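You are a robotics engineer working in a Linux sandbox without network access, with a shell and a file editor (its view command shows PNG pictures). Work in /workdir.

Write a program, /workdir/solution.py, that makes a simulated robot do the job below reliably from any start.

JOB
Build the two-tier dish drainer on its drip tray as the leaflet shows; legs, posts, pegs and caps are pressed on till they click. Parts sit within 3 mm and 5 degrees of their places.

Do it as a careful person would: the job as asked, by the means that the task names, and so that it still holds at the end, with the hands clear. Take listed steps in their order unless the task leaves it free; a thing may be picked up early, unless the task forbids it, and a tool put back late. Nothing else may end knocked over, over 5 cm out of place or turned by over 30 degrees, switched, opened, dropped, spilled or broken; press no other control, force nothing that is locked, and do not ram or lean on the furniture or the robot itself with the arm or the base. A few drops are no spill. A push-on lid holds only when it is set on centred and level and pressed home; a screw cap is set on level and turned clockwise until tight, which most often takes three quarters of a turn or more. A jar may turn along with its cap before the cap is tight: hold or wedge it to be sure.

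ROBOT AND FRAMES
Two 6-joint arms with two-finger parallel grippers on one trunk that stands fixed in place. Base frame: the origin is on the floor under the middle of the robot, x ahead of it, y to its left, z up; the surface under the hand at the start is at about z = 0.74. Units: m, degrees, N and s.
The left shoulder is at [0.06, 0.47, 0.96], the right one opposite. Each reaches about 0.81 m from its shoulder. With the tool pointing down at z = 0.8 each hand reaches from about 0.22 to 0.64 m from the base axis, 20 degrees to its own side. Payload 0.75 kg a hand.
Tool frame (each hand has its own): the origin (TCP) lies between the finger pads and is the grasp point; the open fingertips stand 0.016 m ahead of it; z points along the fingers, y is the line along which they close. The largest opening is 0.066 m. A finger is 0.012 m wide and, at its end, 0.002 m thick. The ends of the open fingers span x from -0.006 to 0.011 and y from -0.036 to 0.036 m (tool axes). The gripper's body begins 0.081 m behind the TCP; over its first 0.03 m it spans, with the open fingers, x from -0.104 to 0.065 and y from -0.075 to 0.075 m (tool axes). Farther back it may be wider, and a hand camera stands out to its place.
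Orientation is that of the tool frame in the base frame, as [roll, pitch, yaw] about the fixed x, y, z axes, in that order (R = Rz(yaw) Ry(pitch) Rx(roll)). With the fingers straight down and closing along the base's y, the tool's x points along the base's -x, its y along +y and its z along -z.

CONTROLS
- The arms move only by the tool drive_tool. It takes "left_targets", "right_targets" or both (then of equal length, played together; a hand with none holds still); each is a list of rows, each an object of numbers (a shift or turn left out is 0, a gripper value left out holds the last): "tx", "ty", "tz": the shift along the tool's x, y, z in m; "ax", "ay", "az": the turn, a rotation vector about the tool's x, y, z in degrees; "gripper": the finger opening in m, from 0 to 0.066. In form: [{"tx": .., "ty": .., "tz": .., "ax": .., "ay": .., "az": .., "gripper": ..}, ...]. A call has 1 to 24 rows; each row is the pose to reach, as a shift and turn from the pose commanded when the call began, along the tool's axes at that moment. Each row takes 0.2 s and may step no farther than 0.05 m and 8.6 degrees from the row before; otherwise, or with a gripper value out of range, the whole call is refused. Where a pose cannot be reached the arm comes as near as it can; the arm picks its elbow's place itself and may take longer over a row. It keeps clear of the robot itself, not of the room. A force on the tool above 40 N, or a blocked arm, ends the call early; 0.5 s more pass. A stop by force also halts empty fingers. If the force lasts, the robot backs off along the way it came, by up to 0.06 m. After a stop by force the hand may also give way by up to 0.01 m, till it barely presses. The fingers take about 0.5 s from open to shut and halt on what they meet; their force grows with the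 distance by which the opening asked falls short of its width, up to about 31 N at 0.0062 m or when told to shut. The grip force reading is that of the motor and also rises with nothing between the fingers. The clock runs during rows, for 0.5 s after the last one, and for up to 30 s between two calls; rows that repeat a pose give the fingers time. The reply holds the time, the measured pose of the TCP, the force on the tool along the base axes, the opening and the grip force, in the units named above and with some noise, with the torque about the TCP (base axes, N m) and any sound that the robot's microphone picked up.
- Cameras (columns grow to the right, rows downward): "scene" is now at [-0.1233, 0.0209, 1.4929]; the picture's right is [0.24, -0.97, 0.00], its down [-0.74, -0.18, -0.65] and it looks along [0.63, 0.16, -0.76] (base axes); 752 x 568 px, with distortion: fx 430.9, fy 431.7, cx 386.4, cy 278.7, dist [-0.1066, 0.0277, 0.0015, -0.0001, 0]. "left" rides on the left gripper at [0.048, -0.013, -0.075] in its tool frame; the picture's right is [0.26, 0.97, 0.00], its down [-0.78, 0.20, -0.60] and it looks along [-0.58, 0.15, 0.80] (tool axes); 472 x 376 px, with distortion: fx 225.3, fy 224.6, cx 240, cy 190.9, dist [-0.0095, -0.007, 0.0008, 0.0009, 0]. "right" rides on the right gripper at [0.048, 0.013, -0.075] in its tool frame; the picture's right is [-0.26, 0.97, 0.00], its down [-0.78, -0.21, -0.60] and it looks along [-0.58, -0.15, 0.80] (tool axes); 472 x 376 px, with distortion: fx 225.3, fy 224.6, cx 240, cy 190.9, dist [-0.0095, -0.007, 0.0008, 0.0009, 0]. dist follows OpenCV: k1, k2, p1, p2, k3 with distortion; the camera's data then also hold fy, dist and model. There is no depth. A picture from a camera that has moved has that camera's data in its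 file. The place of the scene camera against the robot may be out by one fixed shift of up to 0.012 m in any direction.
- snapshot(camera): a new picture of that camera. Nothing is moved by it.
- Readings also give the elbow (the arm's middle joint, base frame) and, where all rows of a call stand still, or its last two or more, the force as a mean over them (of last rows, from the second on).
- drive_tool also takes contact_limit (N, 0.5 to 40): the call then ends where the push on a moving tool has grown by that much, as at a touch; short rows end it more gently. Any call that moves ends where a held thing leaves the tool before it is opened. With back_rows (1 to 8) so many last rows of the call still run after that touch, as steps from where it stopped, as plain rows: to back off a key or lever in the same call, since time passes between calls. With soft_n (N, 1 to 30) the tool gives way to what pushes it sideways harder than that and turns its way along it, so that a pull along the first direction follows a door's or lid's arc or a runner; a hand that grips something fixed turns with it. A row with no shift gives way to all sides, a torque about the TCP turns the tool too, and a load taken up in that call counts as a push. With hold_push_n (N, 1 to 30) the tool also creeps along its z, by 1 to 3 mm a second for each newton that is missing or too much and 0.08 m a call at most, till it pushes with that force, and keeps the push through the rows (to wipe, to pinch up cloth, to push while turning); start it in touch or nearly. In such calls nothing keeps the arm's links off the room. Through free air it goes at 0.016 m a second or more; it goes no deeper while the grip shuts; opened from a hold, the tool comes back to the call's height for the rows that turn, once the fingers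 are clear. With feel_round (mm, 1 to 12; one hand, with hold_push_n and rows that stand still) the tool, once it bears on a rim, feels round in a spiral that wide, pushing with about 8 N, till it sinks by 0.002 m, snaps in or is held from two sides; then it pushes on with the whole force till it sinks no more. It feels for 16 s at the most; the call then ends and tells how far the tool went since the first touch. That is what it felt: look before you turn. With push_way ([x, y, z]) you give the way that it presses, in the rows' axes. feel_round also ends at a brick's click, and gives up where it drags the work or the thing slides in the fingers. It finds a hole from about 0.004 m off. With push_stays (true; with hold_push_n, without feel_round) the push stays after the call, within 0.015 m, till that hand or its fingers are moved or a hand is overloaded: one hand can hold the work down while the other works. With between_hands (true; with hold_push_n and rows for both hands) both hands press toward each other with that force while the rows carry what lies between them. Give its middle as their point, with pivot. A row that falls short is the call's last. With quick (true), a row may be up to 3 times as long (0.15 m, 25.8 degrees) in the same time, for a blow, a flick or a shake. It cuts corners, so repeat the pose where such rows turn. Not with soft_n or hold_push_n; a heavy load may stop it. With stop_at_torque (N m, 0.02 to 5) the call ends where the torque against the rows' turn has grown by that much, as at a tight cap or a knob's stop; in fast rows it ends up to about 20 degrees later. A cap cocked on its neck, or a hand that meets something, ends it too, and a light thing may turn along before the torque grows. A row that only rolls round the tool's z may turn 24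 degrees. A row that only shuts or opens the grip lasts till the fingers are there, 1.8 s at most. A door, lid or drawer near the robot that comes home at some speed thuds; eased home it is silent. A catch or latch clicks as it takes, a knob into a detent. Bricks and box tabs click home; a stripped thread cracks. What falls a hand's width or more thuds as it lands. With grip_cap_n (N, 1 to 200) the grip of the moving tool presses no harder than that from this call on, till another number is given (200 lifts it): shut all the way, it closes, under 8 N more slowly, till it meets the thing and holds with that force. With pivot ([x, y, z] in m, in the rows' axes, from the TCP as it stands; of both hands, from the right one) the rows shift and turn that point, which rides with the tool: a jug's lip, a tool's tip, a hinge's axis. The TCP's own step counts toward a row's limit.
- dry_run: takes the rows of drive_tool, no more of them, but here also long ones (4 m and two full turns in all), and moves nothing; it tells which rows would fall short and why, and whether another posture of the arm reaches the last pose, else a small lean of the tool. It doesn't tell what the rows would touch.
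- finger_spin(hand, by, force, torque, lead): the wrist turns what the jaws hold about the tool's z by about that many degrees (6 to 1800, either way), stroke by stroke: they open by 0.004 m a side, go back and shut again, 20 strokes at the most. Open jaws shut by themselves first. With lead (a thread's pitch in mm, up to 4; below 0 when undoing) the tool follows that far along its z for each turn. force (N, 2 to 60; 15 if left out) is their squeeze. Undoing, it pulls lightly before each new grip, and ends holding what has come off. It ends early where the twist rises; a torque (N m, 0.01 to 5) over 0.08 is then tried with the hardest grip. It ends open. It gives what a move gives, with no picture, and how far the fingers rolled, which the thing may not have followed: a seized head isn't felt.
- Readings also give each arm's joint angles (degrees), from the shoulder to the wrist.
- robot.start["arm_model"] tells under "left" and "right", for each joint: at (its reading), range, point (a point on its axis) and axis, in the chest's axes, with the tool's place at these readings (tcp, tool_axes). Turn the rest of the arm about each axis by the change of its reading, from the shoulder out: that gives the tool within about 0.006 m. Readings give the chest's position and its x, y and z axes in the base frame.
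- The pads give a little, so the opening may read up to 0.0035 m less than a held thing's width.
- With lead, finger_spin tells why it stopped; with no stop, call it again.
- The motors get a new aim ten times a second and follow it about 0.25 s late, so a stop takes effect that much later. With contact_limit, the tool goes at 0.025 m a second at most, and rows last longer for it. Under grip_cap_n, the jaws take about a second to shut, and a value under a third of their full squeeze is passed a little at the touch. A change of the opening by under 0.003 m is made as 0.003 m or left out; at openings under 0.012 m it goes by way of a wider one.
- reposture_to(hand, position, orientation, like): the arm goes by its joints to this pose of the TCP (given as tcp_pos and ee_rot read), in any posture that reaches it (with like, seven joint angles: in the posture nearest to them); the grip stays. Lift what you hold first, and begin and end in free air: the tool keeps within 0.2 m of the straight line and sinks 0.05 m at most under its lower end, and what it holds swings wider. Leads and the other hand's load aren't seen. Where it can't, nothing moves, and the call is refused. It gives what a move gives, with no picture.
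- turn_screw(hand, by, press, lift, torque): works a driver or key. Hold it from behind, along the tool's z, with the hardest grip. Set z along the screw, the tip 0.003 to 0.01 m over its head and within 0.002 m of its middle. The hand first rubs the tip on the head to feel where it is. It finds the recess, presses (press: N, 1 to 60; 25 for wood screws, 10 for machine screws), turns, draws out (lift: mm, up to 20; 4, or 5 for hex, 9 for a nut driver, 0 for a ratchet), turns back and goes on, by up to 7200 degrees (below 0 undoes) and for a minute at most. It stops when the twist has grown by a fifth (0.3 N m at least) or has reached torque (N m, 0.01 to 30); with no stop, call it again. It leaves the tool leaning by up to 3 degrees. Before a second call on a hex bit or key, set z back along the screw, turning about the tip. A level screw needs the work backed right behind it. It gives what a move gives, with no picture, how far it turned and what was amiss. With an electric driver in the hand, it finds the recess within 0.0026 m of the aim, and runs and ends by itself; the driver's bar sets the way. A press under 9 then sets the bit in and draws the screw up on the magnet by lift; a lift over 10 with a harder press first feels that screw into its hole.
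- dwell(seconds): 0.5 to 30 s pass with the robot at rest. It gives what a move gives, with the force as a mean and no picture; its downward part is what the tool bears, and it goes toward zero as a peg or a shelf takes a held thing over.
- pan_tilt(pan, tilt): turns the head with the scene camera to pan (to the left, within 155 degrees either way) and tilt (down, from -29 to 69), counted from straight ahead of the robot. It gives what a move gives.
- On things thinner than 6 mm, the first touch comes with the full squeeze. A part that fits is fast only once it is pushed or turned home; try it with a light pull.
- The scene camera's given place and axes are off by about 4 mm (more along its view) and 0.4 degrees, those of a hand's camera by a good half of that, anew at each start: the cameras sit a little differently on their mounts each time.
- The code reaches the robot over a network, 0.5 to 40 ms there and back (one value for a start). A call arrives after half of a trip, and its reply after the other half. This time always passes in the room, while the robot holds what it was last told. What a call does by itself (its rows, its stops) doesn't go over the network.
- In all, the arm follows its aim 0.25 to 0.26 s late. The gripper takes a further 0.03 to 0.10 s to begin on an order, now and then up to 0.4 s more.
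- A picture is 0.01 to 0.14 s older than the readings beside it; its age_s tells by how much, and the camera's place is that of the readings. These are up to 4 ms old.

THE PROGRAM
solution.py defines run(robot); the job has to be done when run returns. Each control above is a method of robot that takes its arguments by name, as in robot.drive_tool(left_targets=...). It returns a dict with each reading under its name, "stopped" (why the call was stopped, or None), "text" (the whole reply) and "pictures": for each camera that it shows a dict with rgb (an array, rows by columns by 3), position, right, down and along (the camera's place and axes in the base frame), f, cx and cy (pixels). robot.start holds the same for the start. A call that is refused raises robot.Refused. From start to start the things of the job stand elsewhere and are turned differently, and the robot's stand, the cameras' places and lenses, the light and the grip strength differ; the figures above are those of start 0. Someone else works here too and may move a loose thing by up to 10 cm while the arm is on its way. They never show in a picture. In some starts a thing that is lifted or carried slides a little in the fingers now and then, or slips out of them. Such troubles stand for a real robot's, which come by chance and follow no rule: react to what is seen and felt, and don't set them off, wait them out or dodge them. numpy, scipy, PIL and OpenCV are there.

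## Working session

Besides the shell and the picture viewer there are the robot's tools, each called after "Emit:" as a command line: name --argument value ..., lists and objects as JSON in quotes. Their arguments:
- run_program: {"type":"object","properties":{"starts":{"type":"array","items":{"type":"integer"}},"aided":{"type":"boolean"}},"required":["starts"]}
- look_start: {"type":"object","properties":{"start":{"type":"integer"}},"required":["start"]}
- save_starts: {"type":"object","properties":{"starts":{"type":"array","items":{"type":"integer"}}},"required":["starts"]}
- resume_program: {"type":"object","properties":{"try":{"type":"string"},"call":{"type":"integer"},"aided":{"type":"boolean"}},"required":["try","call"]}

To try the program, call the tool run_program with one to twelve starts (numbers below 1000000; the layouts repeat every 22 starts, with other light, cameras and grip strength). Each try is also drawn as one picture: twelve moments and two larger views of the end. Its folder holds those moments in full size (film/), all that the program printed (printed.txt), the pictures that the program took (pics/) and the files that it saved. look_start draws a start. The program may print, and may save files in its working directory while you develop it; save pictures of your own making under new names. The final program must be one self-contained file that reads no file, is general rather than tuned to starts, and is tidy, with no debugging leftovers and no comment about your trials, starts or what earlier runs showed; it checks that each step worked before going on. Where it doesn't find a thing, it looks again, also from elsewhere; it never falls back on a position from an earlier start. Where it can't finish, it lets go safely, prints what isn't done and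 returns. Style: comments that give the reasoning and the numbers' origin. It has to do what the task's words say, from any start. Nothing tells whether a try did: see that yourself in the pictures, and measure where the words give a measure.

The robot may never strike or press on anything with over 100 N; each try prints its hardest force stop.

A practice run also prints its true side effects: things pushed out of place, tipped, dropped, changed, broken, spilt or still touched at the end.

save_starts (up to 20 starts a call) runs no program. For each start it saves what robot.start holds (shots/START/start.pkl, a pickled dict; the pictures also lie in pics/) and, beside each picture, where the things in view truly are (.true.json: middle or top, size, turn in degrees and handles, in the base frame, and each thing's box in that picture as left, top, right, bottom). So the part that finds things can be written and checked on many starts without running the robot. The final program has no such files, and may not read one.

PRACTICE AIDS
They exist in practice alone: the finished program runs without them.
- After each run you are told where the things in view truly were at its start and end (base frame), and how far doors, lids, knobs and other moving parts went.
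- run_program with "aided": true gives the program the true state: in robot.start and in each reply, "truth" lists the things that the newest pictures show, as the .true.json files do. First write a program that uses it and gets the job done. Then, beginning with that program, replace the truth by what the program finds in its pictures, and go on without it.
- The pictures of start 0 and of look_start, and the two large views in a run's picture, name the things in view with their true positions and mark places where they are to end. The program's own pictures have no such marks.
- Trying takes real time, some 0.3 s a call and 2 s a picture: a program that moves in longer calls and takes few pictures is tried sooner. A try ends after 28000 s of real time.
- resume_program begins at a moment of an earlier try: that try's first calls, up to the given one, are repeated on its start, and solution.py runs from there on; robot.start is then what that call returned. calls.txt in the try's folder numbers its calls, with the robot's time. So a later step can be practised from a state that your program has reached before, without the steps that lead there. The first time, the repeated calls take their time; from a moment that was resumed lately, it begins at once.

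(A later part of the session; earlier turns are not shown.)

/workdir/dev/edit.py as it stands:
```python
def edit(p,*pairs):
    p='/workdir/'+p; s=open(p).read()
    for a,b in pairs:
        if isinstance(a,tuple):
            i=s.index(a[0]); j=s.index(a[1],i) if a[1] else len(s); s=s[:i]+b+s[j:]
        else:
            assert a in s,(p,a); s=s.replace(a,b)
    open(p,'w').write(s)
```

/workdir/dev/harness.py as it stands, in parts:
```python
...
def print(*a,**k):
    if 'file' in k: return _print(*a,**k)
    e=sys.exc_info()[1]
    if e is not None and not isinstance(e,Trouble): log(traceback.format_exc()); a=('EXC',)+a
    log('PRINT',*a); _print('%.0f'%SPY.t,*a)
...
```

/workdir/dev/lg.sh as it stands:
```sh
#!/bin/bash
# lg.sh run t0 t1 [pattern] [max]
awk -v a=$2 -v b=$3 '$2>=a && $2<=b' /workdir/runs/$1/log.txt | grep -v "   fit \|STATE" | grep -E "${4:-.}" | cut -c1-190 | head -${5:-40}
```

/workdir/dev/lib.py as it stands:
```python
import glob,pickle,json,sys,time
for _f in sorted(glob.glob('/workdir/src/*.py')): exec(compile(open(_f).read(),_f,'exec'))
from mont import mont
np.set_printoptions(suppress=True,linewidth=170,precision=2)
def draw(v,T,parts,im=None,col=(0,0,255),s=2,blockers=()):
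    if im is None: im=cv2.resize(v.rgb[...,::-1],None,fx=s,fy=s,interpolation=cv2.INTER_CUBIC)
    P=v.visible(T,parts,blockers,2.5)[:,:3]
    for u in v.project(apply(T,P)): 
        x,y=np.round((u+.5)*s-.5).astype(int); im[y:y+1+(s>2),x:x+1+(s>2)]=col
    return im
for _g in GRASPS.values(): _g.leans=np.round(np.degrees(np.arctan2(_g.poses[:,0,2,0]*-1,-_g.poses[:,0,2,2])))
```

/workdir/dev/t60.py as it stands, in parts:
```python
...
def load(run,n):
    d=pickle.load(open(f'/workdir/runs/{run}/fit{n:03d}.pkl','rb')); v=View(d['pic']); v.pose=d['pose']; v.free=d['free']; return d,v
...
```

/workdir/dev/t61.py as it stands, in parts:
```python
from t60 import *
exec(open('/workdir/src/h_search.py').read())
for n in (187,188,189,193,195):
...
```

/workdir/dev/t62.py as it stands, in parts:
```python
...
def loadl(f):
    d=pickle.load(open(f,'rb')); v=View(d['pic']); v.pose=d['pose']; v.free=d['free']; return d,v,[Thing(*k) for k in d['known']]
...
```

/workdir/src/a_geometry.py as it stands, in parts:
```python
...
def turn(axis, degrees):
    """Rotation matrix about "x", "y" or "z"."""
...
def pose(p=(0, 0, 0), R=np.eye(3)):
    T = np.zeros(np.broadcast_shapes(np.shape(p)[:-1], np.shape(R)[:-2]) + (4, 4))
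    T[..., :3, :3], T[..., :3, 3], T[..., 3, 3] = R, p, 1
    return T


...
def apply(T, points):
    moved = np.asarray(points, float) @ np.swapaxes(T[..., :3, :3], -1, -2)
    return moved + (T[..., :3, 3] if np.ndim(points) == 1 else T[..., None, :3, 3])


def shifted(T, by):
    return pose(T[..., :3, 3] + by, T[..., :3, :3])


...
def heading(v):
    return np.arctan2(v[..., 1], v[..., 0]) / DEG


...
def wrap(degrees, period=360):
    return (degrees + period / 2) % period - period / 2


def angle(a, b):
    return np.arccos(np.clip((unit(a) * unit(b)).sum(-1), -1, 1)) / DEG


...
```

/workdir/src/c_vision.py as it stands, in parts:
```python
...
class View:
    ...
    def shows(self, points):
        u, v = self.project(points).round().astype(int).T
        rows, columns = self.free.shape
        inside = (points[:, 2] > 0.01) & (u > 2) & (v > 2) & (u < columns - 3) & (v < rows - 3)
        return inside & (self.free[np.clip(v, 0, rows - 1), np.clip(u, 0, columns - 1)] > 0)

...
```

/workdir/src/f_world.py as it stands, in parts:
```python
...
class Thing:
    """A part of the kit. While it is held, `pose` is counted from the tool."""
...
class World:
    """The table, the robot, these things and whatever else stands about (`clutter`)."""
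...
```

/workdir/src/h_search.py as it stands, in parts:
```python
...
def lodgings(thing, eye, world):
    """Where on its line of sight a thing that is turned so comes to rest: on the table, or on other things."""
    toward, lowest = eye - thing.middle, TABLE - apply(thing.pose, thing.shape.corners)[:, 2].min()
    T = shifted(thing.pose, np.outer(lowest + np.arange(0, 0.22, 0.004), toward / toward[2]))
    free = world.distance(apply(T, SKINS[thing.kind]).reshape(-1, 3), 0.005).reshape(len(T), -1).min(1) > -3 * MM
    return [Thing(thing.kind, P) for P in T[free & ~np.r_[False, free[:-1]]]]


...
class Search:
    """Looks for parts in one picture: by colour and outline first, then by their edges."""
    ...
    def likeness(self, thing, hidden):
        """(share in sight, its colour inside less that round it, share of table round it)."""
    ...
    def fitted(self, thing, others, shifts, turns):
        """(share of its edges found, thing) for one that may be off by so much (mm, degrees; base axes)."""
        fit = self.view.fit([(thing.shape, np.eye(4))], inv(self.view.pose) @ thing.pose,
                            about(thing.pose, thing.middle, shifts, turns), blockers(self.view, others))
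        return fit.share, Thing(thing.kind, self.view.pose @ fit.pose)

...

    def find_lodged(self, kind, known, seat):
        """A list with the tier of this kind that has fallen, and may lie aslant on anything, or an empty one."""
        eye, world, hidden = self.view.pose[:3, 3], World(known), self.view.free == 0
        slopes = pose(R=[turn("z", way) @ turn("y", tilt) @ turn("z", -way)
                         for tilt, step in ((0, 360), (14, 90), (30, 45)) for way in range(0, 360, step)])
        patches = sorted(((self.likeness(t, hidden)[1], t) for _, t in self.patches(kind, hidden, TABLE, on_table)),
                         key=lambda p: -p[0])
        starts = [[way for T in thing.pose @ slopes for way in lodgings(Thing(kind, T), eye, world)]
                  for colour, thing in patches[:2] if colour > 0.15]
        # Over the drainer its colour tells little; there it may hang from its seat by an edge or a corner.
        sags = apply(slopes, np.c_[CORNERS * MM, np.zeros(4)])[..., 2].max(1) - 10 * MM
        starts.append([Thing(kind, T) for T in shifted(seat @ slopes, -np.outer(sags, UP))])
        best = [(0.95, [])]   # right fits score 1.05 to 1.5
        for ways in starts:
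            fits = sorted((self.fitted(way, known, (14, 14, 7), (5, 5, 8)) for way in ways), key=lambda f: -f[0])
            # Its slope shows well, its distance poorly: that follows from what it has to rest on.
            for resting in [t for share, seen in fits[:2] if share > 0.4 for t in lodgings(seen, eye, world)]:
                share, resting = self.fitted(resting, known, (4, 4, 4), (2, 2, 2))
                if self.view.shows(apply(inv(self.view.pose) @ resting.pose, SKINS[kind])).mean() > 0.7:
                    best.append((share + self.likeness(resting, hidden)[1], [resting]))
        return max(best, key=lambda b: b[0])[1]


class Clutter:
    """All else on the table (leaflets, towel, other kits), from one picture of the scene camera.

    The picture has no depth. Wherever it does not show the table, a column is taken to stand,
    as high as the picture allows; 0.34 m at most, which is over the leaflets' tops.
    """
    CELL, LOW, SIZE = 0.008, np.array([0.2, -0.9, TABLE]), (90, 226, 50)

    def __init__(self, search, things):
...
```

View /workdir/runs/034_start407/film.png

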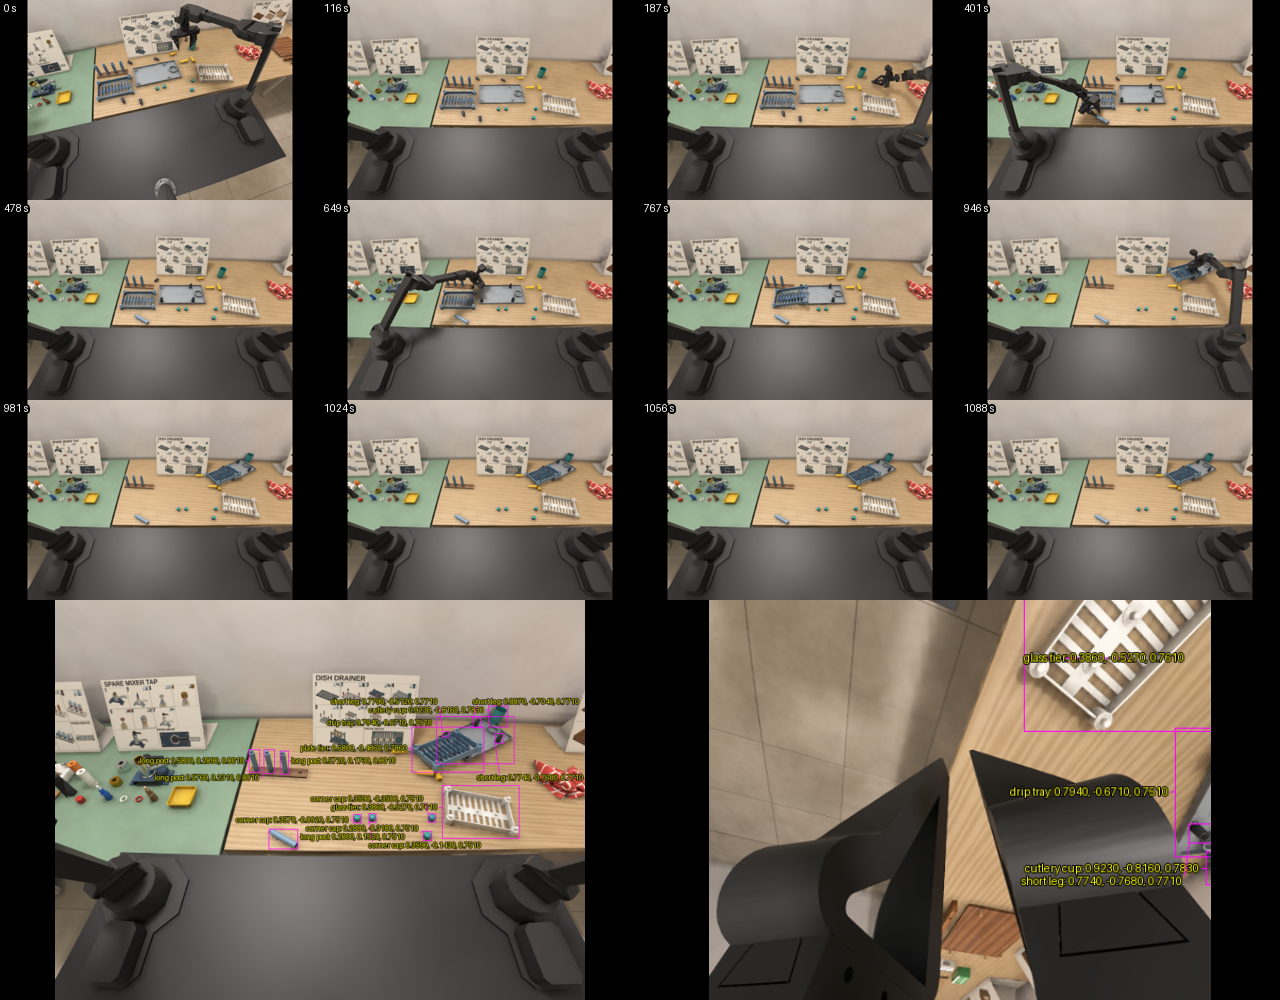

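```bash
cd /workdir; dev/lg.sh 034_start409 805 1300 "LODGED|MOVE|PRINT|loose|closed|TWIST|\[drive" 40 | sed 's/array//g; s/np.float64//g'; echo;  dev/lg.sh 034_start405 650 900 "LODGED|MOVE|PRINT|loose|closed|TWIST|\[drive|SEAT" 20 | sed 's/array//g; s/np.float64//g';echo; dev/lg.sh 034_start410 390 520 "LODGED|MOVE|PRINT|loose|closed|TWIST|\[drive|SEAT" 20 | sed 's/array//g; s/np.float64//g'
```

```text
416  812.8    [drive_tool] left the tool | 
416  812.8 PRINT Looking the work over: the glass tier slipped out of the right hand
421  821.2  LODGED [] truth [([0.504, -0.09, 0.888], 40, 109.0)] 4s
423  827.4  LODGED [] truth [([0.504, -0.09, 0.888], 40, 109.0)] 4s
425  833.4  LODGED [] truth [([0.504, -0.09, 0.888], 40, 109.0)] 4s
434  849.5  LODGED [] truth [([0.511, -0.09, 0.887], 40, 113.0)] 2s
438  863.6  LODGED [] truth [([0.511, -0.09, 0.887], 39, 113.0)] 0s
441  871.4  LODGED [] truth [([0.511, -0.09, 0.887], 39, 113.0)] 0s
445  880.3  LODGED [] truth [([0.509, -0.091, 0.888], 36, 112.0)] 10s
446  880.3  LODGED [(([496.9, -58.8, 860.4]), (35.0), (-68.0))] truth [([0.509, -0.091, 0.888], 36, 112.0)] 4s
446  880.3 ===== MOVE glass tier [496.9 -58.8 860.4] axis [-0.1  0.6  0.8] right lean 24 at [0, 0, 15] to seat [-35.   0. 165.]
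449  901.7 PRINT Looking the work over: the glass tier is not where it was
453  909.4  LODGED [] truth [([0.5, -0.158, 0.889], 43, 114.0)] 4s
455  915.9  LODGED [(([ 442.3, -146. ,  942.2]), (41.0), (120.0))] truth [([0.5, -0.158, 0.889], 43, 114.0)] 7s
466  934.7 ===== MOVE glass tier [ 442.3 -146.   942.2] axis [-0.6 -0.3  0.8] left lean 46 at [0, 0, 15] to seat [-35.   0. 165.]
470  947.4 PRINT Looking the work over: the glass tier is not where it was
473  955.3  LODGED [] truth [([0.5, -0.158, 0.889], 43, 114.0)] 4s
475  961.5  LODGED [(([ 443. , -146.5,  940.6]), (41.0), (120.0))] truth [([0.5, -0.158, 0.889], 43, 114.0)] 6s
485  980.6  LODGED [] truth [([0.5, -0.158, 0.889], 43, 114.0)] 2s
488  991.4  LODGED [] truth [([0.503, -0.153, 0.891], 41, 113.0)] 4s
491 1003.7  LODGED [] truth [([0.501, -0.151, 0.888], 42, 112.0)] 1s
494 1013.0  LODGED [] truth [([0.501, -0.151, 0.888], 42, 112.0)] 0s
495 1013.0  LODGED [] truth [([0.501, -0.151, 0.888], 42, 112.0)] 4s
497 1021.9  LODGED [] truth [([0.501, -0.151, 0.888], 42, 112.0)] 5s
499 1028.4  LODGED [(([ 447.4, -141.2,  936.7]), (41.0), (118.0))] truth [([0.501, -0.151, 0.888], 42, 112.0)] 7s
509 1047.6 ===== MOVE glass tier [ 447.4 -141.2  936.7] axis [-0.6 -0.3  0.8] left lean 40 at [0, 0, 15] to [340, 240, 740][0.0, 0.0, 1.0] > left lean -12 at [112, 0, 18] to seat [-35.   0. 
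513 1061.9 PRINT Looking the work over: the glass tier is not where it was
517 1070.8  LODGED [] truth [([0.501, -0.151, 0.888], 42, 112.0)] 4s
519 1076.5  LODGED [(([ 481. , -146.7,  910.1]), (40.0), (114.0))] truth [([0.501, -0.151, 0.888], 42, 112.0)] 6s
530 1095.6 ===== MOVE glass tier [ 481.  -146.7  910.1] axis [-0.6 -0.2  0.8] right lean -12 at [0, 67, 18] to seat [-35.   0. 165.]
532 1099.8  loose [ 500.8 -152.   888.5] hd -169 lead 0.00 truth- [ 0.2  1.  -0.5] tilt 42
534 1101.2  loose [ 500.8 -151.9  888.4] hd -168 lead 0.00 truth- [ 0.2  0.9 -0.4] tilt 42
541 1113.1 PRINT Looking the work over: the right hand does not get down to the glass tier
545 1121.5  LODGED [] truth [([0.501, -0.151, 0.888], 42, 111.0)] 4s
547 1127.3  LODGED [(([ 441. , -140.1,  939.4]), (40.0), (118.0))] truth [([0.501, -0.151, 0.888], 42, 111.0)] 7s
561 1158.5  LODGED [] truth [([0.501, -0.151, 0.888], 42, 111.0)] 2s
565 1170.2  LODGED [] truth [([0.501, -0.151, 0.888], 42, 111.0)] 0s
569 1182.4  LODGED [] truth [([0.501, -0.151, 0.888], 42, 111.0)] 0s
570 1182.4  LODGED [] truth [([0.501, -0.151, 0.888], 42, 111.0)] 4s
573 1196.3  LODGED [] truth [([0.501, -0.151, 0.888], 42, 111.0)] 4s

377  657.9    [drive_tool] left the tool | 
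377  657.9 PRINT Looking the work over: the glass tier slipped out of the right hand
382  668.3  LODGED [] truth [([0.503, 0.006, 0.879], 30, 81.0)] 3s
384  673.0  LODGED [] truth [([0.503, 0.006, 0.879], 30, 81.0)] 6s
386  680.8  LODGED [] truth [([0.503, 0.006, 0.879], 30, 81.0)] 6s
395  699.0  LODGED [] truth [([0.503, 0.006, 0.879], 30, 81.0)] 3s
397  706.2  LODGED [] truth [([0.503, 0.006, 0.879], 30, 81.0)] 0s
400  711.1  LODGED [] truth [([0.503, 0.006, 0.879], 30, 81.0)] 0s
402  714.2  LODGED [] truth [([0.503, 0.006, 0.879], 30, 81.0)] 12s
403  714.2  LODGED [] truth [([0.503, 0.006, 0.879], 30, 81.0)] 2s
405  733.5  LODGED [] truth [([0.503, 0.006, 0.879], 30, 81.0)] 3s
407  738.1  LODGED [] truth [([0.503, 0.006, 0.879], 30, 81.0)] 6s
409  746.1  LODGED [] truth [([0.503, 0.006, 0.879], 30, 81.0)] 6s
418  764.1  LODGED [] truth [([0.503, 0.006, 0.879], 30, 81.0)] 2s
422  776.2  LODGED [] truth [([0.503, 0.006, 0.879], 30, 81.0)] 1s
425  781.9  LODGED [] truth [([0.503, 0.006, 0.879], 30, 81.0)] 0s
429  790.5  LODGED [(([503.8,  12.6, 879.1]), (30.0), (-99.0))] truth [([0.503, 0.006, 0.879], 30, 81.0)] 7s
443  835.1 ===== MOVE glass tier [503.8  12.6 879.1] axis [0.  0.5 0.9] left lean 24 at [0, 0, 15] to seat [-35.   0. 165.]
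446  844.3  loose [504.1  12.4 879.3] hd 88 lead 0.00 truth- [-1.1 -6.4 -0.3] tilt 30
451  854.2  closed 8.2 off [ 0.9  0.6 -0.7 -0.1 -0.1 -0. ] q [-43.1  37.8  77.5 -20.9  24.8 -15.8]

197  394.3    [drive_tool] left the tool | 
197  394.3 PRINT Looking the work over: the plate tier slipped out of the left hand
202  404.4  LODGED [(([532.8, -29.2, 794.5]), (15.0), (-93.0))] truth [([0.535, -0.028, 0.795], 15, -93.0)] 8s
203  404.4 ===== MOVE plate tier [532.8 -29.2 794.5] axis [-0.2 -0.1  1. ] right lean 12 at [0, 67, 18] to seat [-35.   0.  40.]
206  419.1  loose [532.3 -29.4 794.9] hd -162 lead 0.00 truth- [2.7 1.4 0.1] tilt 15
213  431.6 PRINT Looking the work over: the right hand does not get down to the plate tier
217  440.4  LODGED [(([538.1, -27. , 794.4]), (14.0), (-94.0))] truth [([0.54, -0.026, 0.796], 14, -93.0)] 8s
218  440.4 ===== MOVE plate tier [538.1 -27.  794.4] axis [-0.2 -0.1  1. ] right lean 24 at [22, 0, 15] to seat [-35.   0.  40.]
221  456.2  loose [535.9 -27.8 795.7] hd -154 lead 0.00 truth- [4.1 1.8 0.3] tilt 14
227  467.6  closed 2.5 off [-0.8 -0.3 -0.5 -0.   0.   0.2] q [ 48.5  52.8  63.7 -37.3  41.2  77.7]
246  493.0  SEAT plate tier [ 0.9 -1.3 -0.5 -0.2  0.   0.2] truth- [ 2.6  1.4 -0.1] tilt 0
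247  493.0 ===== MOVE cup [ 581.  -625.6  782.4] axis [ 0. -0.  1.] right lean 12 at [0, 0, 72] to seat [124.8   0.    5.9]
249  500.3  loose [ 578.2 -622.7  782.4] hd -34 lead 0.00 truth- [4.8 1.7 0.6] tilt 0
252  505.4  closed 52.1 off [-0.8  0.5 -1.  -0.  -0.3  0. ] q [-15.1  40.2  75.8  -4.2  53.1  19.6]
```

View /workdir/runs/034_start409/film.png

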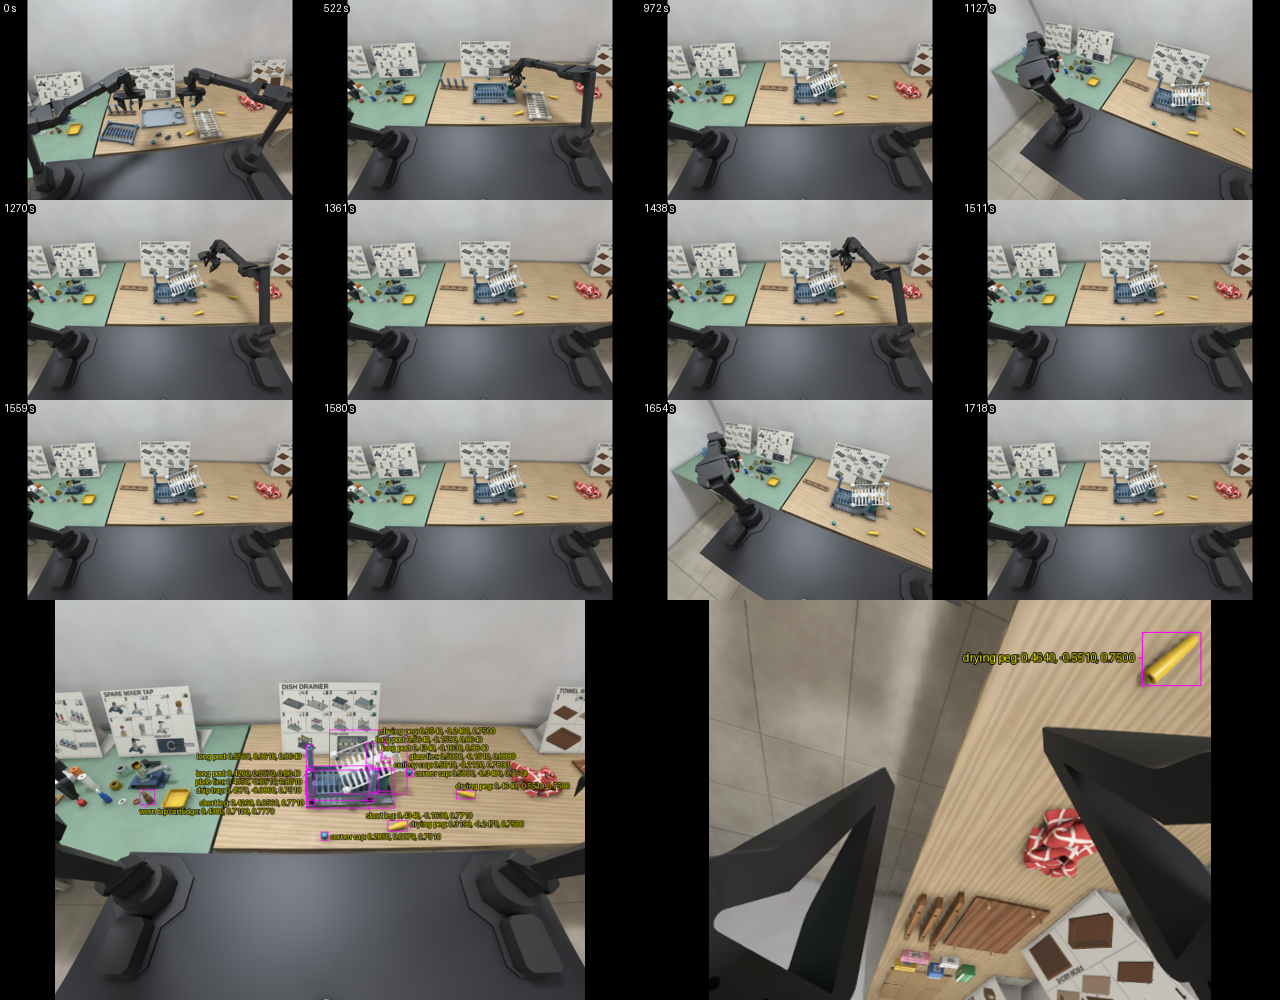

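```bash
cd /workdir/dev; cat > e.py <<'EOF'
from edit import edit
edit('src/h_search.py',
(('''    def find_lodged(''','''class Clutter'''),'''    def find_lodged(self, kind, known, seat):
        """A list with the tier of this kind that has fallen, and may lie aslant on anything, or an empty one."""
        eye, world, hidden = self.view.pose[:3, 3], World(known), self.view.free == 0
        slopes = pose(R=[turn("z", way) @ turn("y", tilt) @ turn("z", -way)
                         for tilt, step in ((0, 360), (14, 90), (33, 45)) for way in range(0, 360, step)])

        def best_of(things, shift, degrees):
            fits = [self.fitted(t, known, (shift,) * 3, (degrees,) * 3) for t in things]
            return sorted(fits, key=lambda f: -f[0])

        patches = sorted(((self.likeness(t, hidden)[1], t) for _, t in self.patches(kind, hidden, TABLE, on_table)),
                         key=lambda p: -p[0])
        starts = [[way for T in thing.pose @ slopes for way in lodgings(Thing(kind, T), eye, world)]
                  for colour, thing in patches[:2] if colour > 0.15]
        # Over the drainer its colour tells little; there it may hang from about its seat by an edge or a corner.
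        sags = apply(slopes, np.c_[CORNERS * MM, np.zeros(4)])[..., 2].max(1) - 10 * MM
        starts += [[Thing(kind, T) for T in shifted(seat @ pose(R=turn("z", yaw)) @ slopes, -np.outer(sags, UP))]
                   for yaw in (0, 18, -18)]
        found = [(0.98, [])]   # right fits score 1.05 to 1.5
        for ways in filter(None, starts):
            fits = best_of(ways, 12, 6)
            for _ in range(2):   # a fit that is off by a slat or two gets there from where it ended
                fits = sorted(fits[:2] + best_of([t for _, t in fits[:3]], 16, 5), key=lambda f: -f[0])
            # Its slope shows well, its distance poorly: that follows from what it rests on, if that is known.
            resting = [(share + 0.04, t) for share, t in best_of(lodgings(fits[0][1], eye, world), 4, 2)]
            found += [(share + self.likeness(t, hidden)[1], [t]) for share, t in fits[:1] + resting
                      if share > 0.52 and self.view.shows(apply(inv(self.view.pose) @ t.pose, SKINS[kind])).mean() > 0.7]
        return max(found, key=lambda f: f[0])[1]


'''))
EOF
python e.py; cat > t63.py <<'EOF'
from t62 import *
import sys
fs=[]
for r in sorted(glob.glob('/workdir/runs/03[34]_start*')):
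    seen={}
    for f in sorted(glob.glob(r+'/lodged*.pkl')):
        d=pickle.load(open(f,'rb'))
        if d['pic']['rgb'].shape[0]<500 or not d['truth']: continue
        k=tuple(np.round(np.array(d['truth'][0][0])*50)); seen[k]=seen.get(k,0)+1
        if seen[k]<=(3 if d['truth'][0][1]>25 else 1): fs.append(f)
for f in fs[int(sys.argv[1])::2]:
    d,v,known=loadl(f); kind=d['kind']; t0=time.time(); S=Search(v)
    r=S.find_lodged(kind,known,[t for t in known if t.kind=='tray'][0].pose@STEPS[kind][0])
    s='NONE'
    if r: t=r[0]; s='%s %.0f %.0f sh %.2f col %.2f'%(((t.middle-d['truth'][0][0])*1e3).round(),angle(t.pose[:3,2],UP)-d['truth'][0][1],wrap(heading(t.pose[:3,0])-d['truth'][0][2],180),S.fitted(t,known,(1,1,1),(1,1,1))[0],S.likeness(t,v.free==0)[1])
    print(f[14:-4].replace('_start','/').replace('lodged',''),kind[0],'tilt',d['truth'][0][1],s,'%.0fs'%(time.time()-t0),flush=True)
EOF
export OMP_NUM_THREADS=1 OPENBLAS_NUM_THREADS=1; (timeout 560 python t63.py 0 > /tmp/a.txt &  timeout 560 python t63.py 1 > /tmp/b.txt; wait); cat /tmp/a.txt /tmp/b.txt | sort
```

```text
033/205/490 g tilt 0 [-2.  0.  4.] 2 1 sh 0.68 col 0.75 15s
033/401/399 g tilt 0 [ 3. -3.  1.] 1 0 sh 0.75 col 0.47 17s
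033/402/399 g tilt 34 [ 2. -0. -0.] -0 1 sh 0.74 col 0.53 12s
033/402/401 g tilt 34 [ 1. -0.  2.] -0 1 sh 0.76 col 0.52 13s
033/402/403 g tilt 34 [ 3. -1. -0.] -0 1 sh 0.74 col 0.52 16s
033/403/242 p tilt 0 [ 2. -1.  1.] 0 -0 sh 0.62 col 0.68 18s
033/403/257 p tilt 16 [ 5. -2. -2.] 1 -0 sh 0.66 col 0.75 17s
033/403/484 g tilt 8 [ 2. -3. -0.] 0 0 sh 0.72 col 0.72 17s
033/403/505 g tilt 10 [ 2. -3.  1.] -0 0 sh 0.71 col 0.79 16s
033/405/427 g tilt 31 [0. 6. 1.] 0 0 sh 0.63 col 0.46 17s
033/405/429 g tilt 31 [ 2.  6. -1.] -0 1 sh 0.62 col 0.48 17s
033/405/431 g tilt 31 [2. 6. 1.] -0 0 sh 0.65 col 0.46 17s
033/405/585 g tilt 28 [-1.  7.  3.] 0 0 sh 0.64 col 0.45 19s
033/405/587 g tilt 28 [-1.  7.  2.] 0 0 sh 0.62 col 0.47 17s
033/405/589 g tilt 28 [-2.  6.  4.] 0 -0 sh 0.64 col 0.45 20s
033/405/643 g tilt 28 [-7.  7.  7.] 1 0 sh 0.67 col 0.41 20s
033/405/645 g tilt 28 [-0.  6.  1.] 0 1 sh 0.63 col 0.44 17s
033/405/647 g tilt 28 [-2.  6.  3.] 0 0 sh 0.68 col 0.41 20s
034/405/382 g tilt 30 [1. 6. 2.] -0 0 sh 0.65 col 0.48 14s
034/405/384 g tilt 30 [1. 6. 0.] -1 1 sh 0.63 col 0.47 18s
034/405/386 g tilt 30 [2. 6. 1.] -1 1 sh 0.66 col 0.49 19s
034/407/399 p tilt 13 [ 1. -3. -1.] -0 0 sh 0.66 col 0.73 17s
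034/407/416 p tilt 13 [ 0. -3. -1.] 0 0 sh 0.66 col 0.77 15s
034/407/434 p tilt 12 [ 1. -3. -2.] -0 -0 sh 0.65 col 0.77 17s
034/407/451 p tilt 11 [ 0. -4. -2.] -0 -0 sh 0.59 col 0.74 16s
034/407/471 p tilt 11 [-1. -4. -2.] 1 -0 sh 0.65 col 0.68 15s
034/407/505 p tilt 12 [-3. -5. -1.] -0 0 sh 0.61 col 0.72 17s
034/408/248 p tilt 0 [ 4.  1. -3.] 0 0 sh 0.59 col 0.66 19s
034/409/202 p tilt 16 [ 6.  2. -8.] -1 -0 sh 0.63 col 0.62 18s
034/409/421 g tilt 40 [ 3. -0. -2.] -0 -0 sh 0.67 col 0.57 13s
034/409/423 g tilt 40 [ 0. -0.  2.] -0 -1 sh 0.67 col 0.56 12s
034/409/425 g tilt 40 [ 5. -1. -4.] -0 -1 sh 0.64 col 0.52 13s
034/409/446 g tilt 36 NONE 11s
034/409/453 g tilt 43 [-1.  1.  3.] -0 -0 sh 0.65 col 0.62 13s
034/409/455 g tilt 43 [-4.  2.  7.] -0 0 sh 0.68 col 0.57 17s
034/409/473 g tilt 43 [-1.  1.  4.] -1 0 sh 0.65 col 0.62 12s
034/410/202 p tilt 15 [-6. -1.  4.] -1 -0 sh 0.60 col 0.64 18s
```

```bash
cd /workdir; cat src/d_arm.py; cat src/e_calibration.py
```

```text
# ---------------------------------------------------------------- the arms
# Joints in degrees: waist, shoulder, elbow, forearm roll, wrist pitch, wrist roll. The left arm's
# waist and rolls read mirrored; here both arms count alike. Lengths and ranges are arm_model's.

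UPPER_ARM, FOREARM, HAND = np.array([0.06, 0.0, 0.3]), 0.3, 0.1997
JOINT_LOW = np.array([-110, -60, 15, -168, 17, -168])   # elbow and wrist are singular when straight
JOINT_HIGH = np.array([110, 70, 160, 168, 108, 168])  # bent further, the gripper nears the forearm
JOINT_GIVE = np.array([3, 0.4, 3, 3, 3, 3])           # what is left beyond these; the shoulder's limit is its stop
STIFFNESS = np.array([43, 190, 230, 78, 110, 10]) * DEG   # N m per degree, from pressing on the table
SCATTER = np.repeat([0.4 * MM, 0.18 * DEG], 3)            # by which the tool ends otherwise when a move is repeated
DOWN = np.diag([-1.0, 1.0, -1.0])
WIDE = 0.066
# The hand cameras on their tools as the pictures' data give them: shift (mm), rotation vector (degrees).
CAMERA_MOUNT = {"left": (47.8, -12.6, -74.7, -31.14, -23.98, 72.43), "right": (47.8, 12.6, -74.3, -25.68, -33.38, 100.8)}


def chain(q):
    """Elbow, wrist and tool pose for joints q, counted from the shoulder."""
    upper = turn("z", q[..., 0]) @ turn("y", q[..., 1])
    fore = upper @ turn("y", q[..., 2] - 90)
    R = fore @ turn("x", q[..., 3]) @ turn("y", q[..., 4]) @ turn("x", q[..., 5]) @ turn("y", 90)
    elbow = upper @ UPPER_ARM
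    wrist = elbow + FOREARM * fore[..., 0]
    return elbow, wrist, pose(wrist + HAND * R[..., 2], R)


def joints_for(T):
    """Joints (elbow up, wrist pitch positive) for tool poses counted from the shoulder; nan if too far."""
    wrist = T[..., :3, 3] - HAND * T[..., :3, 2]
    far, upper = length(wrist), length(UPPER_ARM)
    rise = np.arcsin(wrist[..., 2] / far) / DEG
    with np.errstate(invalid="ignore"):
        a = np.arccos((upper ** 2 + far ** 2 - FOREARM ** 2) / (2 * upper * far)) / DEG
        b = np.arccos((FOREARM ** 2 + far ** 2 - upper ** 2) / (2 * FOREARM * far)) / DEG
    shoulder = np.arctan2(UPPER_ARM[2], UPPER_ARM[0]) / DEG - rise - a
    M = turn("y", rise - b) @ turn("z", -heading(wrist)) @ T[..., :3, :3] @ turn("y", -90)
    return np.stack([heading(wrist), shoulder, 90 - shoulder - rise + b,
                     np.arctan2(M[..., 1, 0], -M[..., 2, 0]) / DEG, np.arccos(np.clip(M[..., 0, 0], -1, 1)) / DEG,
                     np.arctan2(M[..., 0, 1], M[..., 0, 2]) / DEG], -1)


def jacobian(q):
    """Shift of the TCP and turn of the tool (base axes, columns) per radian of each joint."""
    here, moved = chain(q)[2], chain(q + 1e-3 * np.eye(6))[2]
    return np.c_[moved[:, :3, 3] - here[:3, 3],
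                 Rotation.from_matrix(moved[:, :3, :3] @ here[:3, :3].T).as_rotvec()].T / (1e-3 * DEG)


def gravity_load(q):
    """Rough torque (N m) of the arm's weight on each joint: 9, 5 and 9 N at elbow, wrist and gripper."""
    elbow, wrist, tool = chain(q + 1e-3 * np.vstack([np.zeros(6), np.eye(6)]))
    energy = 9 * elbow[:, 2] + 14 * wrist[:, 2] + 9 * 0.08 * tool[:, 2, 2]
    return (energy[0] - energy[1:]) / (1e-3 * DEG)


def finger_pieces():
    """One finger as convex pieces (tool axes, y from its pad), fitted to its outline in pictures."""
    wedge = [(10.4, 0, 15.3), (0, 0, 16.8), (10.4, 2.2, 15.3), (0, 2.2, 16.8), (-22, 21.5, -36), (15.6, 22.3, -21),
             (14, 5, -37), (-27, 7.7, -60)]
    knuckle = [(20 + 9 * x, y, -49.7 + 9 * z) for x, z, _ in level(np.arange(0, 360, 30)) for y in (7.5, 26.1)]
    root = [(24, 7.5, -52), (24, 27, -52), (28, 7.5, -80), (28, 27, -80), (-27, 8, -60), (-27, 8, -80),
            (-27, 27, -80), (-22, 27, -45), (14, 5, -37)]
    return [np.array(piece) * MM for piece in (wedge, knuckle, root)]


def body_pieces():
    """The gripper's rail, its motor and wrist, the hand camera, and the box on its bracket opposite."""
    rail = np.vstack([grid((-35, 35), (-45, 45), (-81, -100)), grid((-20, 20), (-75, 75), (-81, -100))])
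    box = [(x, y, z) for x, z in ((-102, -96), (-63, -113), (-112, -117), (-73, -135)) for y in (-21, 21)]
    return [np.array(piece) * MM for piece in (
        rail, grid((-35, 25), (-32, 32), (-100, -225)), grid((43, 65), (-24, 24), (-73, -97)), box)]


FINGER, BODY = finger_pieces(), body_pieces()
FINGER_SKIN = np.vstack([skin(FINGER[:1], 6 * MM), skin(FINGER[1:], 16 * MM)])
BODY_SKIN = np.vstack([skin(BODY[:2], 24 * MM), skin(BODY[2:], 18 * MM)])


def both_fingers(points, opening):
    return [(points + (0, opening / 2, 0)) * (1, side, 1) for side in (1, -1)]


class Trouble(Exception):
    """A step did not go as planned; the work is looked over and planned anew."""


class Arm:
    """One arm. `q` and `tool` are where it truly is, as far as the calibration knows."""

    def __init__(self, robot, name):
        self.robot, self.name = robot, name
        self.side = 1 if name == "left" else -1
        self.mirror = np.array([-self.side, 1, 1, -self.side, 1, -self.side])
        self.shoulder = np.array([0.06, 0.47 * self.side, 0.96])
        # What the calibration finds: joint offsets, the camera's place on the hand, the shoulder's shift.
        self.errors = np.zeros(15)
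        self.take_in(robot.start)
        self.mount = from_six(np.array(CAMERA_MOUNT[name]) * np.repeat([MM, DEG], 3))
        self.aim = None      # the commanded joints; unknown at first and after a stop
        self.unsure = True   # whether that is a guess
        self.load = None     # the part in the fingers
        self.source = None   # where that was taken from
        self.clicked = False
        self.mishaps = defaultdict(float)   # for each kind of part, what its grasps cost more for having failed
        self.looks = self.views = 0   # pictures taken, and those of them that served to calibrate
        # A joint comes to rest at aim + a + b load - way (c + d |load|), in degrees; learnt while moving.
        self.lag = np.array([[0, 0, 0.26, 0], [0, 0.13, 0.12, 0.07], [0, 0.12, 0.33, 0.03],
                             [0, 0.2, 0.1, 0], [0, 0.2, 0.05, 0], [0, 0, 0.15, 0]])
        self.lag_spread = np.diag(np.tile([0.1, 0.04, 0.1, 0.03], 6)) ** 2

    def take_in(self, reply):
        self.reply = reply
        self.opening, self.force = reply[self.name + "_opening"], np.array(reply[self.name + "_contact_force"])
        # The joints read to 0.1 degrees only; the pose, read to 0.1 mm, refines them.
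        q = np.delete(reply[self.name + "_joint angles"], 2) * self.mirror
        R = Rotation.from_euler("xyz", reply[self.name + "_ee_rot"], degrees=True).as_matrix()
        T = chain(q)[2]
        off = np.r_[reply[self.name + "_tcp_pos"] - self.shoulder - T[:3, 3],
                    Rotation.from_matrix(R @ T[:3, :3].T).as_rotvec()]
        weight = np.repeat([1 / (0.15 * MM), 1 / (0.05 * DEG)], 3)
        slope = weight[:, None] * jacobian(q) * DEG
        self.reading = q + np.linalg.solve(slope.T @ slope + np.eye(6) / 0.1 ** 2, slope.T @ (weight * off))

    @property
    def q(self):
        return self.reading + self.errors[:6]

    @property
    def origin(self):
        return self.shoulder + self.errors[12:]

    @property
    def tool(self):
        return self.tool_at(self.q)

    @property
    def eye(self):
        """The hand camera in the tool's frame."""
        return self.mount @ from_six(self.errors[6:12])

    @property
    def camera(self):
        return self.tool @ self.eye

    def tool_at(self, q):
        return shifted(chain(q)[2], self.origin)

    def joints(self, T):
        return joints_for(shifted(T, -self.origin))

    def room(self, q, give=0):
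        """Degrees to the nearest limit of a joint; negative or nan where the pose cannot be taken."""
        read = q - self.errors[:6]
        return (np.minimum(read - JOINT_LOW, JOINT_HIGH - read) + give * JOINT_GIVE).min(-1)

    def hulls(self):
        """The corners of convex bodies that hold the whole arm."""
        elbow, wrist, tool = chain(self.q)
        joints, cube = np.array([-0.15 * UP, 0 * UP, elbow, wrist]) + self.origin, grid(*[(-0.06, 0.06)] * 3)
        hand = np.vstack(BODY + both_fingers(np.vstack(FINGER), self.opening))
        if self.load is not None:
            hand = np.vstack([hand, apply(self.load.pose, self.load.shape.corners)])
        return [np.vstack([a + cube, b + cube]) for a, b in zip(joints, joints[1:])] + [
            (apply(self.tool, hand)[:, None] + cube / 5).reshape(-1, 3)]

    def lag_terms(self, q, way):
        load = gravity_load(q)
        return np.c_[np.ones(6), load, -way, -way * np.abs(load)]

    def send(self, aims, opening=None):
        """Drives through these commanded joints, one row each."""
        for first in range(0, len(aims), 24):
            batch = np.array(aims[first:first + 24])
            steps = to_six(inv(chain(self.aim)[2]) @ chain(batch)[2]) / np.repeat([1, DEG], 3)
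            rows = [dict(zip(("tx", "ty", "tz", "ax", "ay", "az"), map(float, step))) for step in steps]
            if opening is not None:
                rows = [dict(row, gripper=float(opening)) for row in rows]
            held = self.opening
            self.take_in(self.robot.drive_tool(**{self.name + "_targets": rows}))
            self.aim = batch[-1]
            self.clicked |= any(line.startswith("heard") and ("snap" in line or "click" in line)
                                for line in self.reply["text"].splitlines())
            stopped = self.reply["stopped"] or "out of reach" in self.reply["text"] and "out of reach"
            if stopped:
                self.aim = None
            if self.load is not None and (self.opening < 0.5 * held or "left the tool" in str(stopped)):
                lost, self.load = self.load, None
                raise Trouble(f"the {lost.kind} slipped out of the {self.name} hand")
            if stopped:
                raise Trouble(f"the {self.name} arm stopped: {stopped}")

    def follow(self, waypoints, opening=None, pace=1.0, push=None):
        """Goes through these true joints, at this share of the top speed.

        Each joint is aimed beyond its goal by its sag and friction. push: a force (base axes)
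        that the tool is to exert at the last waypoint; the joints' springs are wound up for it.
        """
        before = at = self.reading
        aims, way = [], np.zeros(6)
        for goal in np.array(waypoints) - self.errors[:6]:
            before = np.where(np.abs(goal - at) > 0.12, at, before)   # where each joint last set out from
            way, at = np.clip((goal - before) / 0.12, -1, 1), goal
            aims.append(goal - (self.lag_terms(goal, way) * self.lag).sum(1))
        if push is not None:
            wound = jacobian(at)[:3].T @ push / STIFFNESS
            aims[-1] = at + wound - (self.lag_terms(at, np.clip(wound / 0.5, -1, 1)) * self.lag).sum(1)
        rows = [self.aim]
        for aim in aims:
            fine = chain(np.linspace(rows[-1], aim, 21))[2]
            steps = to_six(inv(fine[:-1]) @ fine[1:])
            # A row may be 0.05 m and 8.6 degrees long.
            count = 20 * max(length(steps[:, :3]).max() / 0.048, length(steps[:, 3:]).max() / (8.3 * DEG)) / pace
            rows += list(np.linspace(rows[-1], aim, int(count) + 2)[1:])
        self.send(rows[1:] + rows[-1:] * 2, opening)   # two still rows let the joints come to rest
        if push is None:
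            self.learn(way, np.abs(self.reading - before))

    def learn(self, way, moved):
        """A Kalman step on the lag of those joints that slid up to their rest in free air."""
        terms = block_diag(*self.lag_terms(self.reading, way))
        # The rule holds only locally: after a long way, its constant part has to be learnt anew.
        self.lag_spread += np.diag(np.tile([0.02 ** 2 + 0.1 ** 2 * min(moved.max() / 20, 1), 0, 0, 0], 6))
        miss = self.reading - self.aim - terms @ self.lag.ravel()
        # A joint that stuck tells something only if it should have slid.
        slid = (np.abs(way) == 1) & ((moved > 0.1) | (miss * way < 0))
        scatter = np.linalg.solve(jacobian(self.reading) * DEG, np.diag(SCATTER))[slid]
        terms, miss = terms[slid], miss[slid]
        trust = np.linalg.inv(terms @ self.lag_spread @ terms.T + scatter @ scatter.T + 0.05 ** 2 * np.eye(len(miss)))
        if miss @ trust @ miss < 50:
            gain = self.lag_spread @ terms.T @ trust
            self.lag += (gain @ miss).reshape(6, 4)
            self.lag_spread -= gain @ terms @ self.lag_spread

    def slide(self, T, pace=0.25, push=None, via=()):
        """Takes the tool straight to pose T."""
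        count = int(length(T[:3, 3] - self.tool[:3, 3]) / 0.02) + 1
        waypoints = self.joints(np.array([*via, *between(self.tool, T, np.arange(1, count + 1) / count)]))
        if not (self.room(waypoints, 3) > 0).all():
            raise Trouble(f"the {self.name} arm cannot go straight on")
        self.follow(waypoints, None, pace, push)

    def settle(self, T, within=0.8 * MM, point=(0, 0, 0)):
        """Corrects until this point of the tool is about that near to its place; returns how far it is off.

        In a stretched arm the tool's scatter is half a degree at the elbow, which shoulder and wrist
        make up for only if none of them sticks. So the hand is drawn in a little and comes anew.
        """
        inward = unit((self.origin - T[:3, 3]) * (1, 1, 0))
        aside = np.cross(UP, inward)
        for tries in range(6):
            off = apply(self.tool, point) - apply(T, point)
            twist = length(to_six(inv(T) @ self.tool)[3:]) / DEG
            if max(length(off * (1, 1, 0.5)) / within, twist / 0.7) < 1 + 0.15 * tries or tries == 5:
                return length(off)
            across = np.sign(off @ aside) * (abs(off @ aside) > 0.5 * MM)   # so that the waist slides too
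            back = shifted(T, 2.5 * MM * (inward + UP) + 2 * MM * across * aside)
            self.slide(T, via=[back, back])

    def raised(self, T, by):
        """Pose T raised by so much, or by as much of it as the joints allow."""
        poses = shifted(T, np.linspace(0, by, 9)[:, None] * UP)
        return poses[int(np.cumprod(self.room(self.joints(poses[1:]), 1) > 0).sum())]

    def grip(self, opening):
        self.send([self.aim], opening)

    def look(self):
        """A picture of the hand camera, at its calibrated place and with the fingers masked."""
        view = View(self.robot.snapshot(camera=self.name)["pictures"][self.name])
        view.pose = self.camera
        self.looks += 1
        for piece in FINGER:
            for finger in both_fingers(piece, self.opening):
                view.cover(apply(inv(self.eye), finger), 5)
        return view

    def resting_aim(self):
        return self.reading - (self.lag_terms(self.reading, np.zeros(6)) * self.lag).sum(1)

    def reset_aim(self):
        """Rows count from the commanded pose, which no reading tells; an absolute move makes it known."""
        aim = self.resting_aim()
        T = shifted(chain(aim)[2], self.shoulder)
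        try:
            self.take_in(self.robot.reposture_to(
                hand=self.name, position=T[:3, 3].tolist(), like=np.insert(aim * self.mirror, 2, 0).tolist(),
                orientation=Rotation.from_matrix(T[:3, :3]).as_euler("xyz", degrees=True).tolist()))
            self.aim, self.unsure = aim, False
        except self.robot.Refused:   # too near to something; after a stop, the measured pose is the commanded one
            self.aim, self.unsure = self.reading, True
# ---------------------------------------------------------------- calibration

VIEWS = 7   # so many pictures of the tray bring an arm's errors down to about 1 mm and 0.2 degrees


class Calibration:
    """A Kalman filter on all that the readings get wrong, fed with pictures of the tray.

    The tray is large, rigid and within reach of both arms, so it serves as the target that ties
    both hand cameras and the scene camera together. The deviations are those the robot's
    description gives; most of the hands' 2 to 6 degrees are constant offsets of the joints.
    """

    def __init__(self, arms):
        arm = np.r_[2, 1, 1, 3, 2, 2, [2.5 * MM] * 3, [0.3 * DEG] * 3, 6 * MM, 5 * MM, 3 * MM]
        head = np.r_[4 * MM, 4 * MM, 6 * MM, [0.4 * DEG] * 3, [6 * MM] * 3]
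        self.sizes = np.r_[arm, arm, head, 0.03, 0.03, 5]
        self.values, self.spread = np.zeros(len(self.sizes)), np.diag(self.sizes ** 2)
        arms[0].errors, arms[1].errors, self.head, self.place = np.split(self.values, [15, 30, 39])
        arms[0].views = arms[1].views = 0

    @property
    def tray(self):
        return pose((*self.place[:2], TABLE), turn("z", self.place[2]))

    def loosen_tray(self, shift, degrees):
        self.spread[-3:, -3:] += np.diag([shift, shift, degrees]) ** 2

    def scene_camera(self, given):
        return shifted(given @ from_six(self.head[:6]), self.head[6:])

    def slope(self, function):
        """A pose that depends on the unknowns, and how it moves (in its own axes) with each of them."""
        T, moved = function(), []
        for i, size in enumerate(self.sizes):
            self.values[i] += 1e-3 * size
            moved.append(function())
            self.values[i] -= 1e-3 * size
        return T, to_six(inv(T) @ np.array(moved)).T / (1e-3 * self.sizes)

    def expect(self, camera, play):
        """The tray as `camera()` should see it, its slope, and the covariance of the whole guess."""
        T, slope = self.slope(lambda: inv(camera()) @ self.tray)
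        return T, slope, slope @ self.spread @ slope.T + play

    def play(self, tool):
        """What constant offsets leave unexplained, about the tool and in the tray's axes."""
        return spread_of(0.7 * MM, 0.17, inv(self.tray) @ tool)

    def surprise(self, camera, play, fit, update=False):
        """Chi-square of a fit of the tray against the filter; with `update` the filter takes it in."""
        before = self.values.copy()
        weight = fit.known @ np.linalg.inv(np.eye(6) + play @ fit.known)
        for _ in range(3):
            T, slope = self.slope(lambda: inv(camera()) @ self.tray)
            miss = to_six(inv(T) @ fit.pose) + slope @ (self.values - before)
            trust = weight @ np.linalg.inv(np.eye(6) + slope @ self.spread @ slope.T @ weight)
            gain = self.spread @ slope.T @ trust
            self.values[:] = before + gain @ miss
        if update:
            self.spread = self.spread - gain @ slope @ self.spread
            self.spread = (self.spread + self.spread.T) / 2
        else:
            self.values[:] = before
        return miss @ trust @ miss
```

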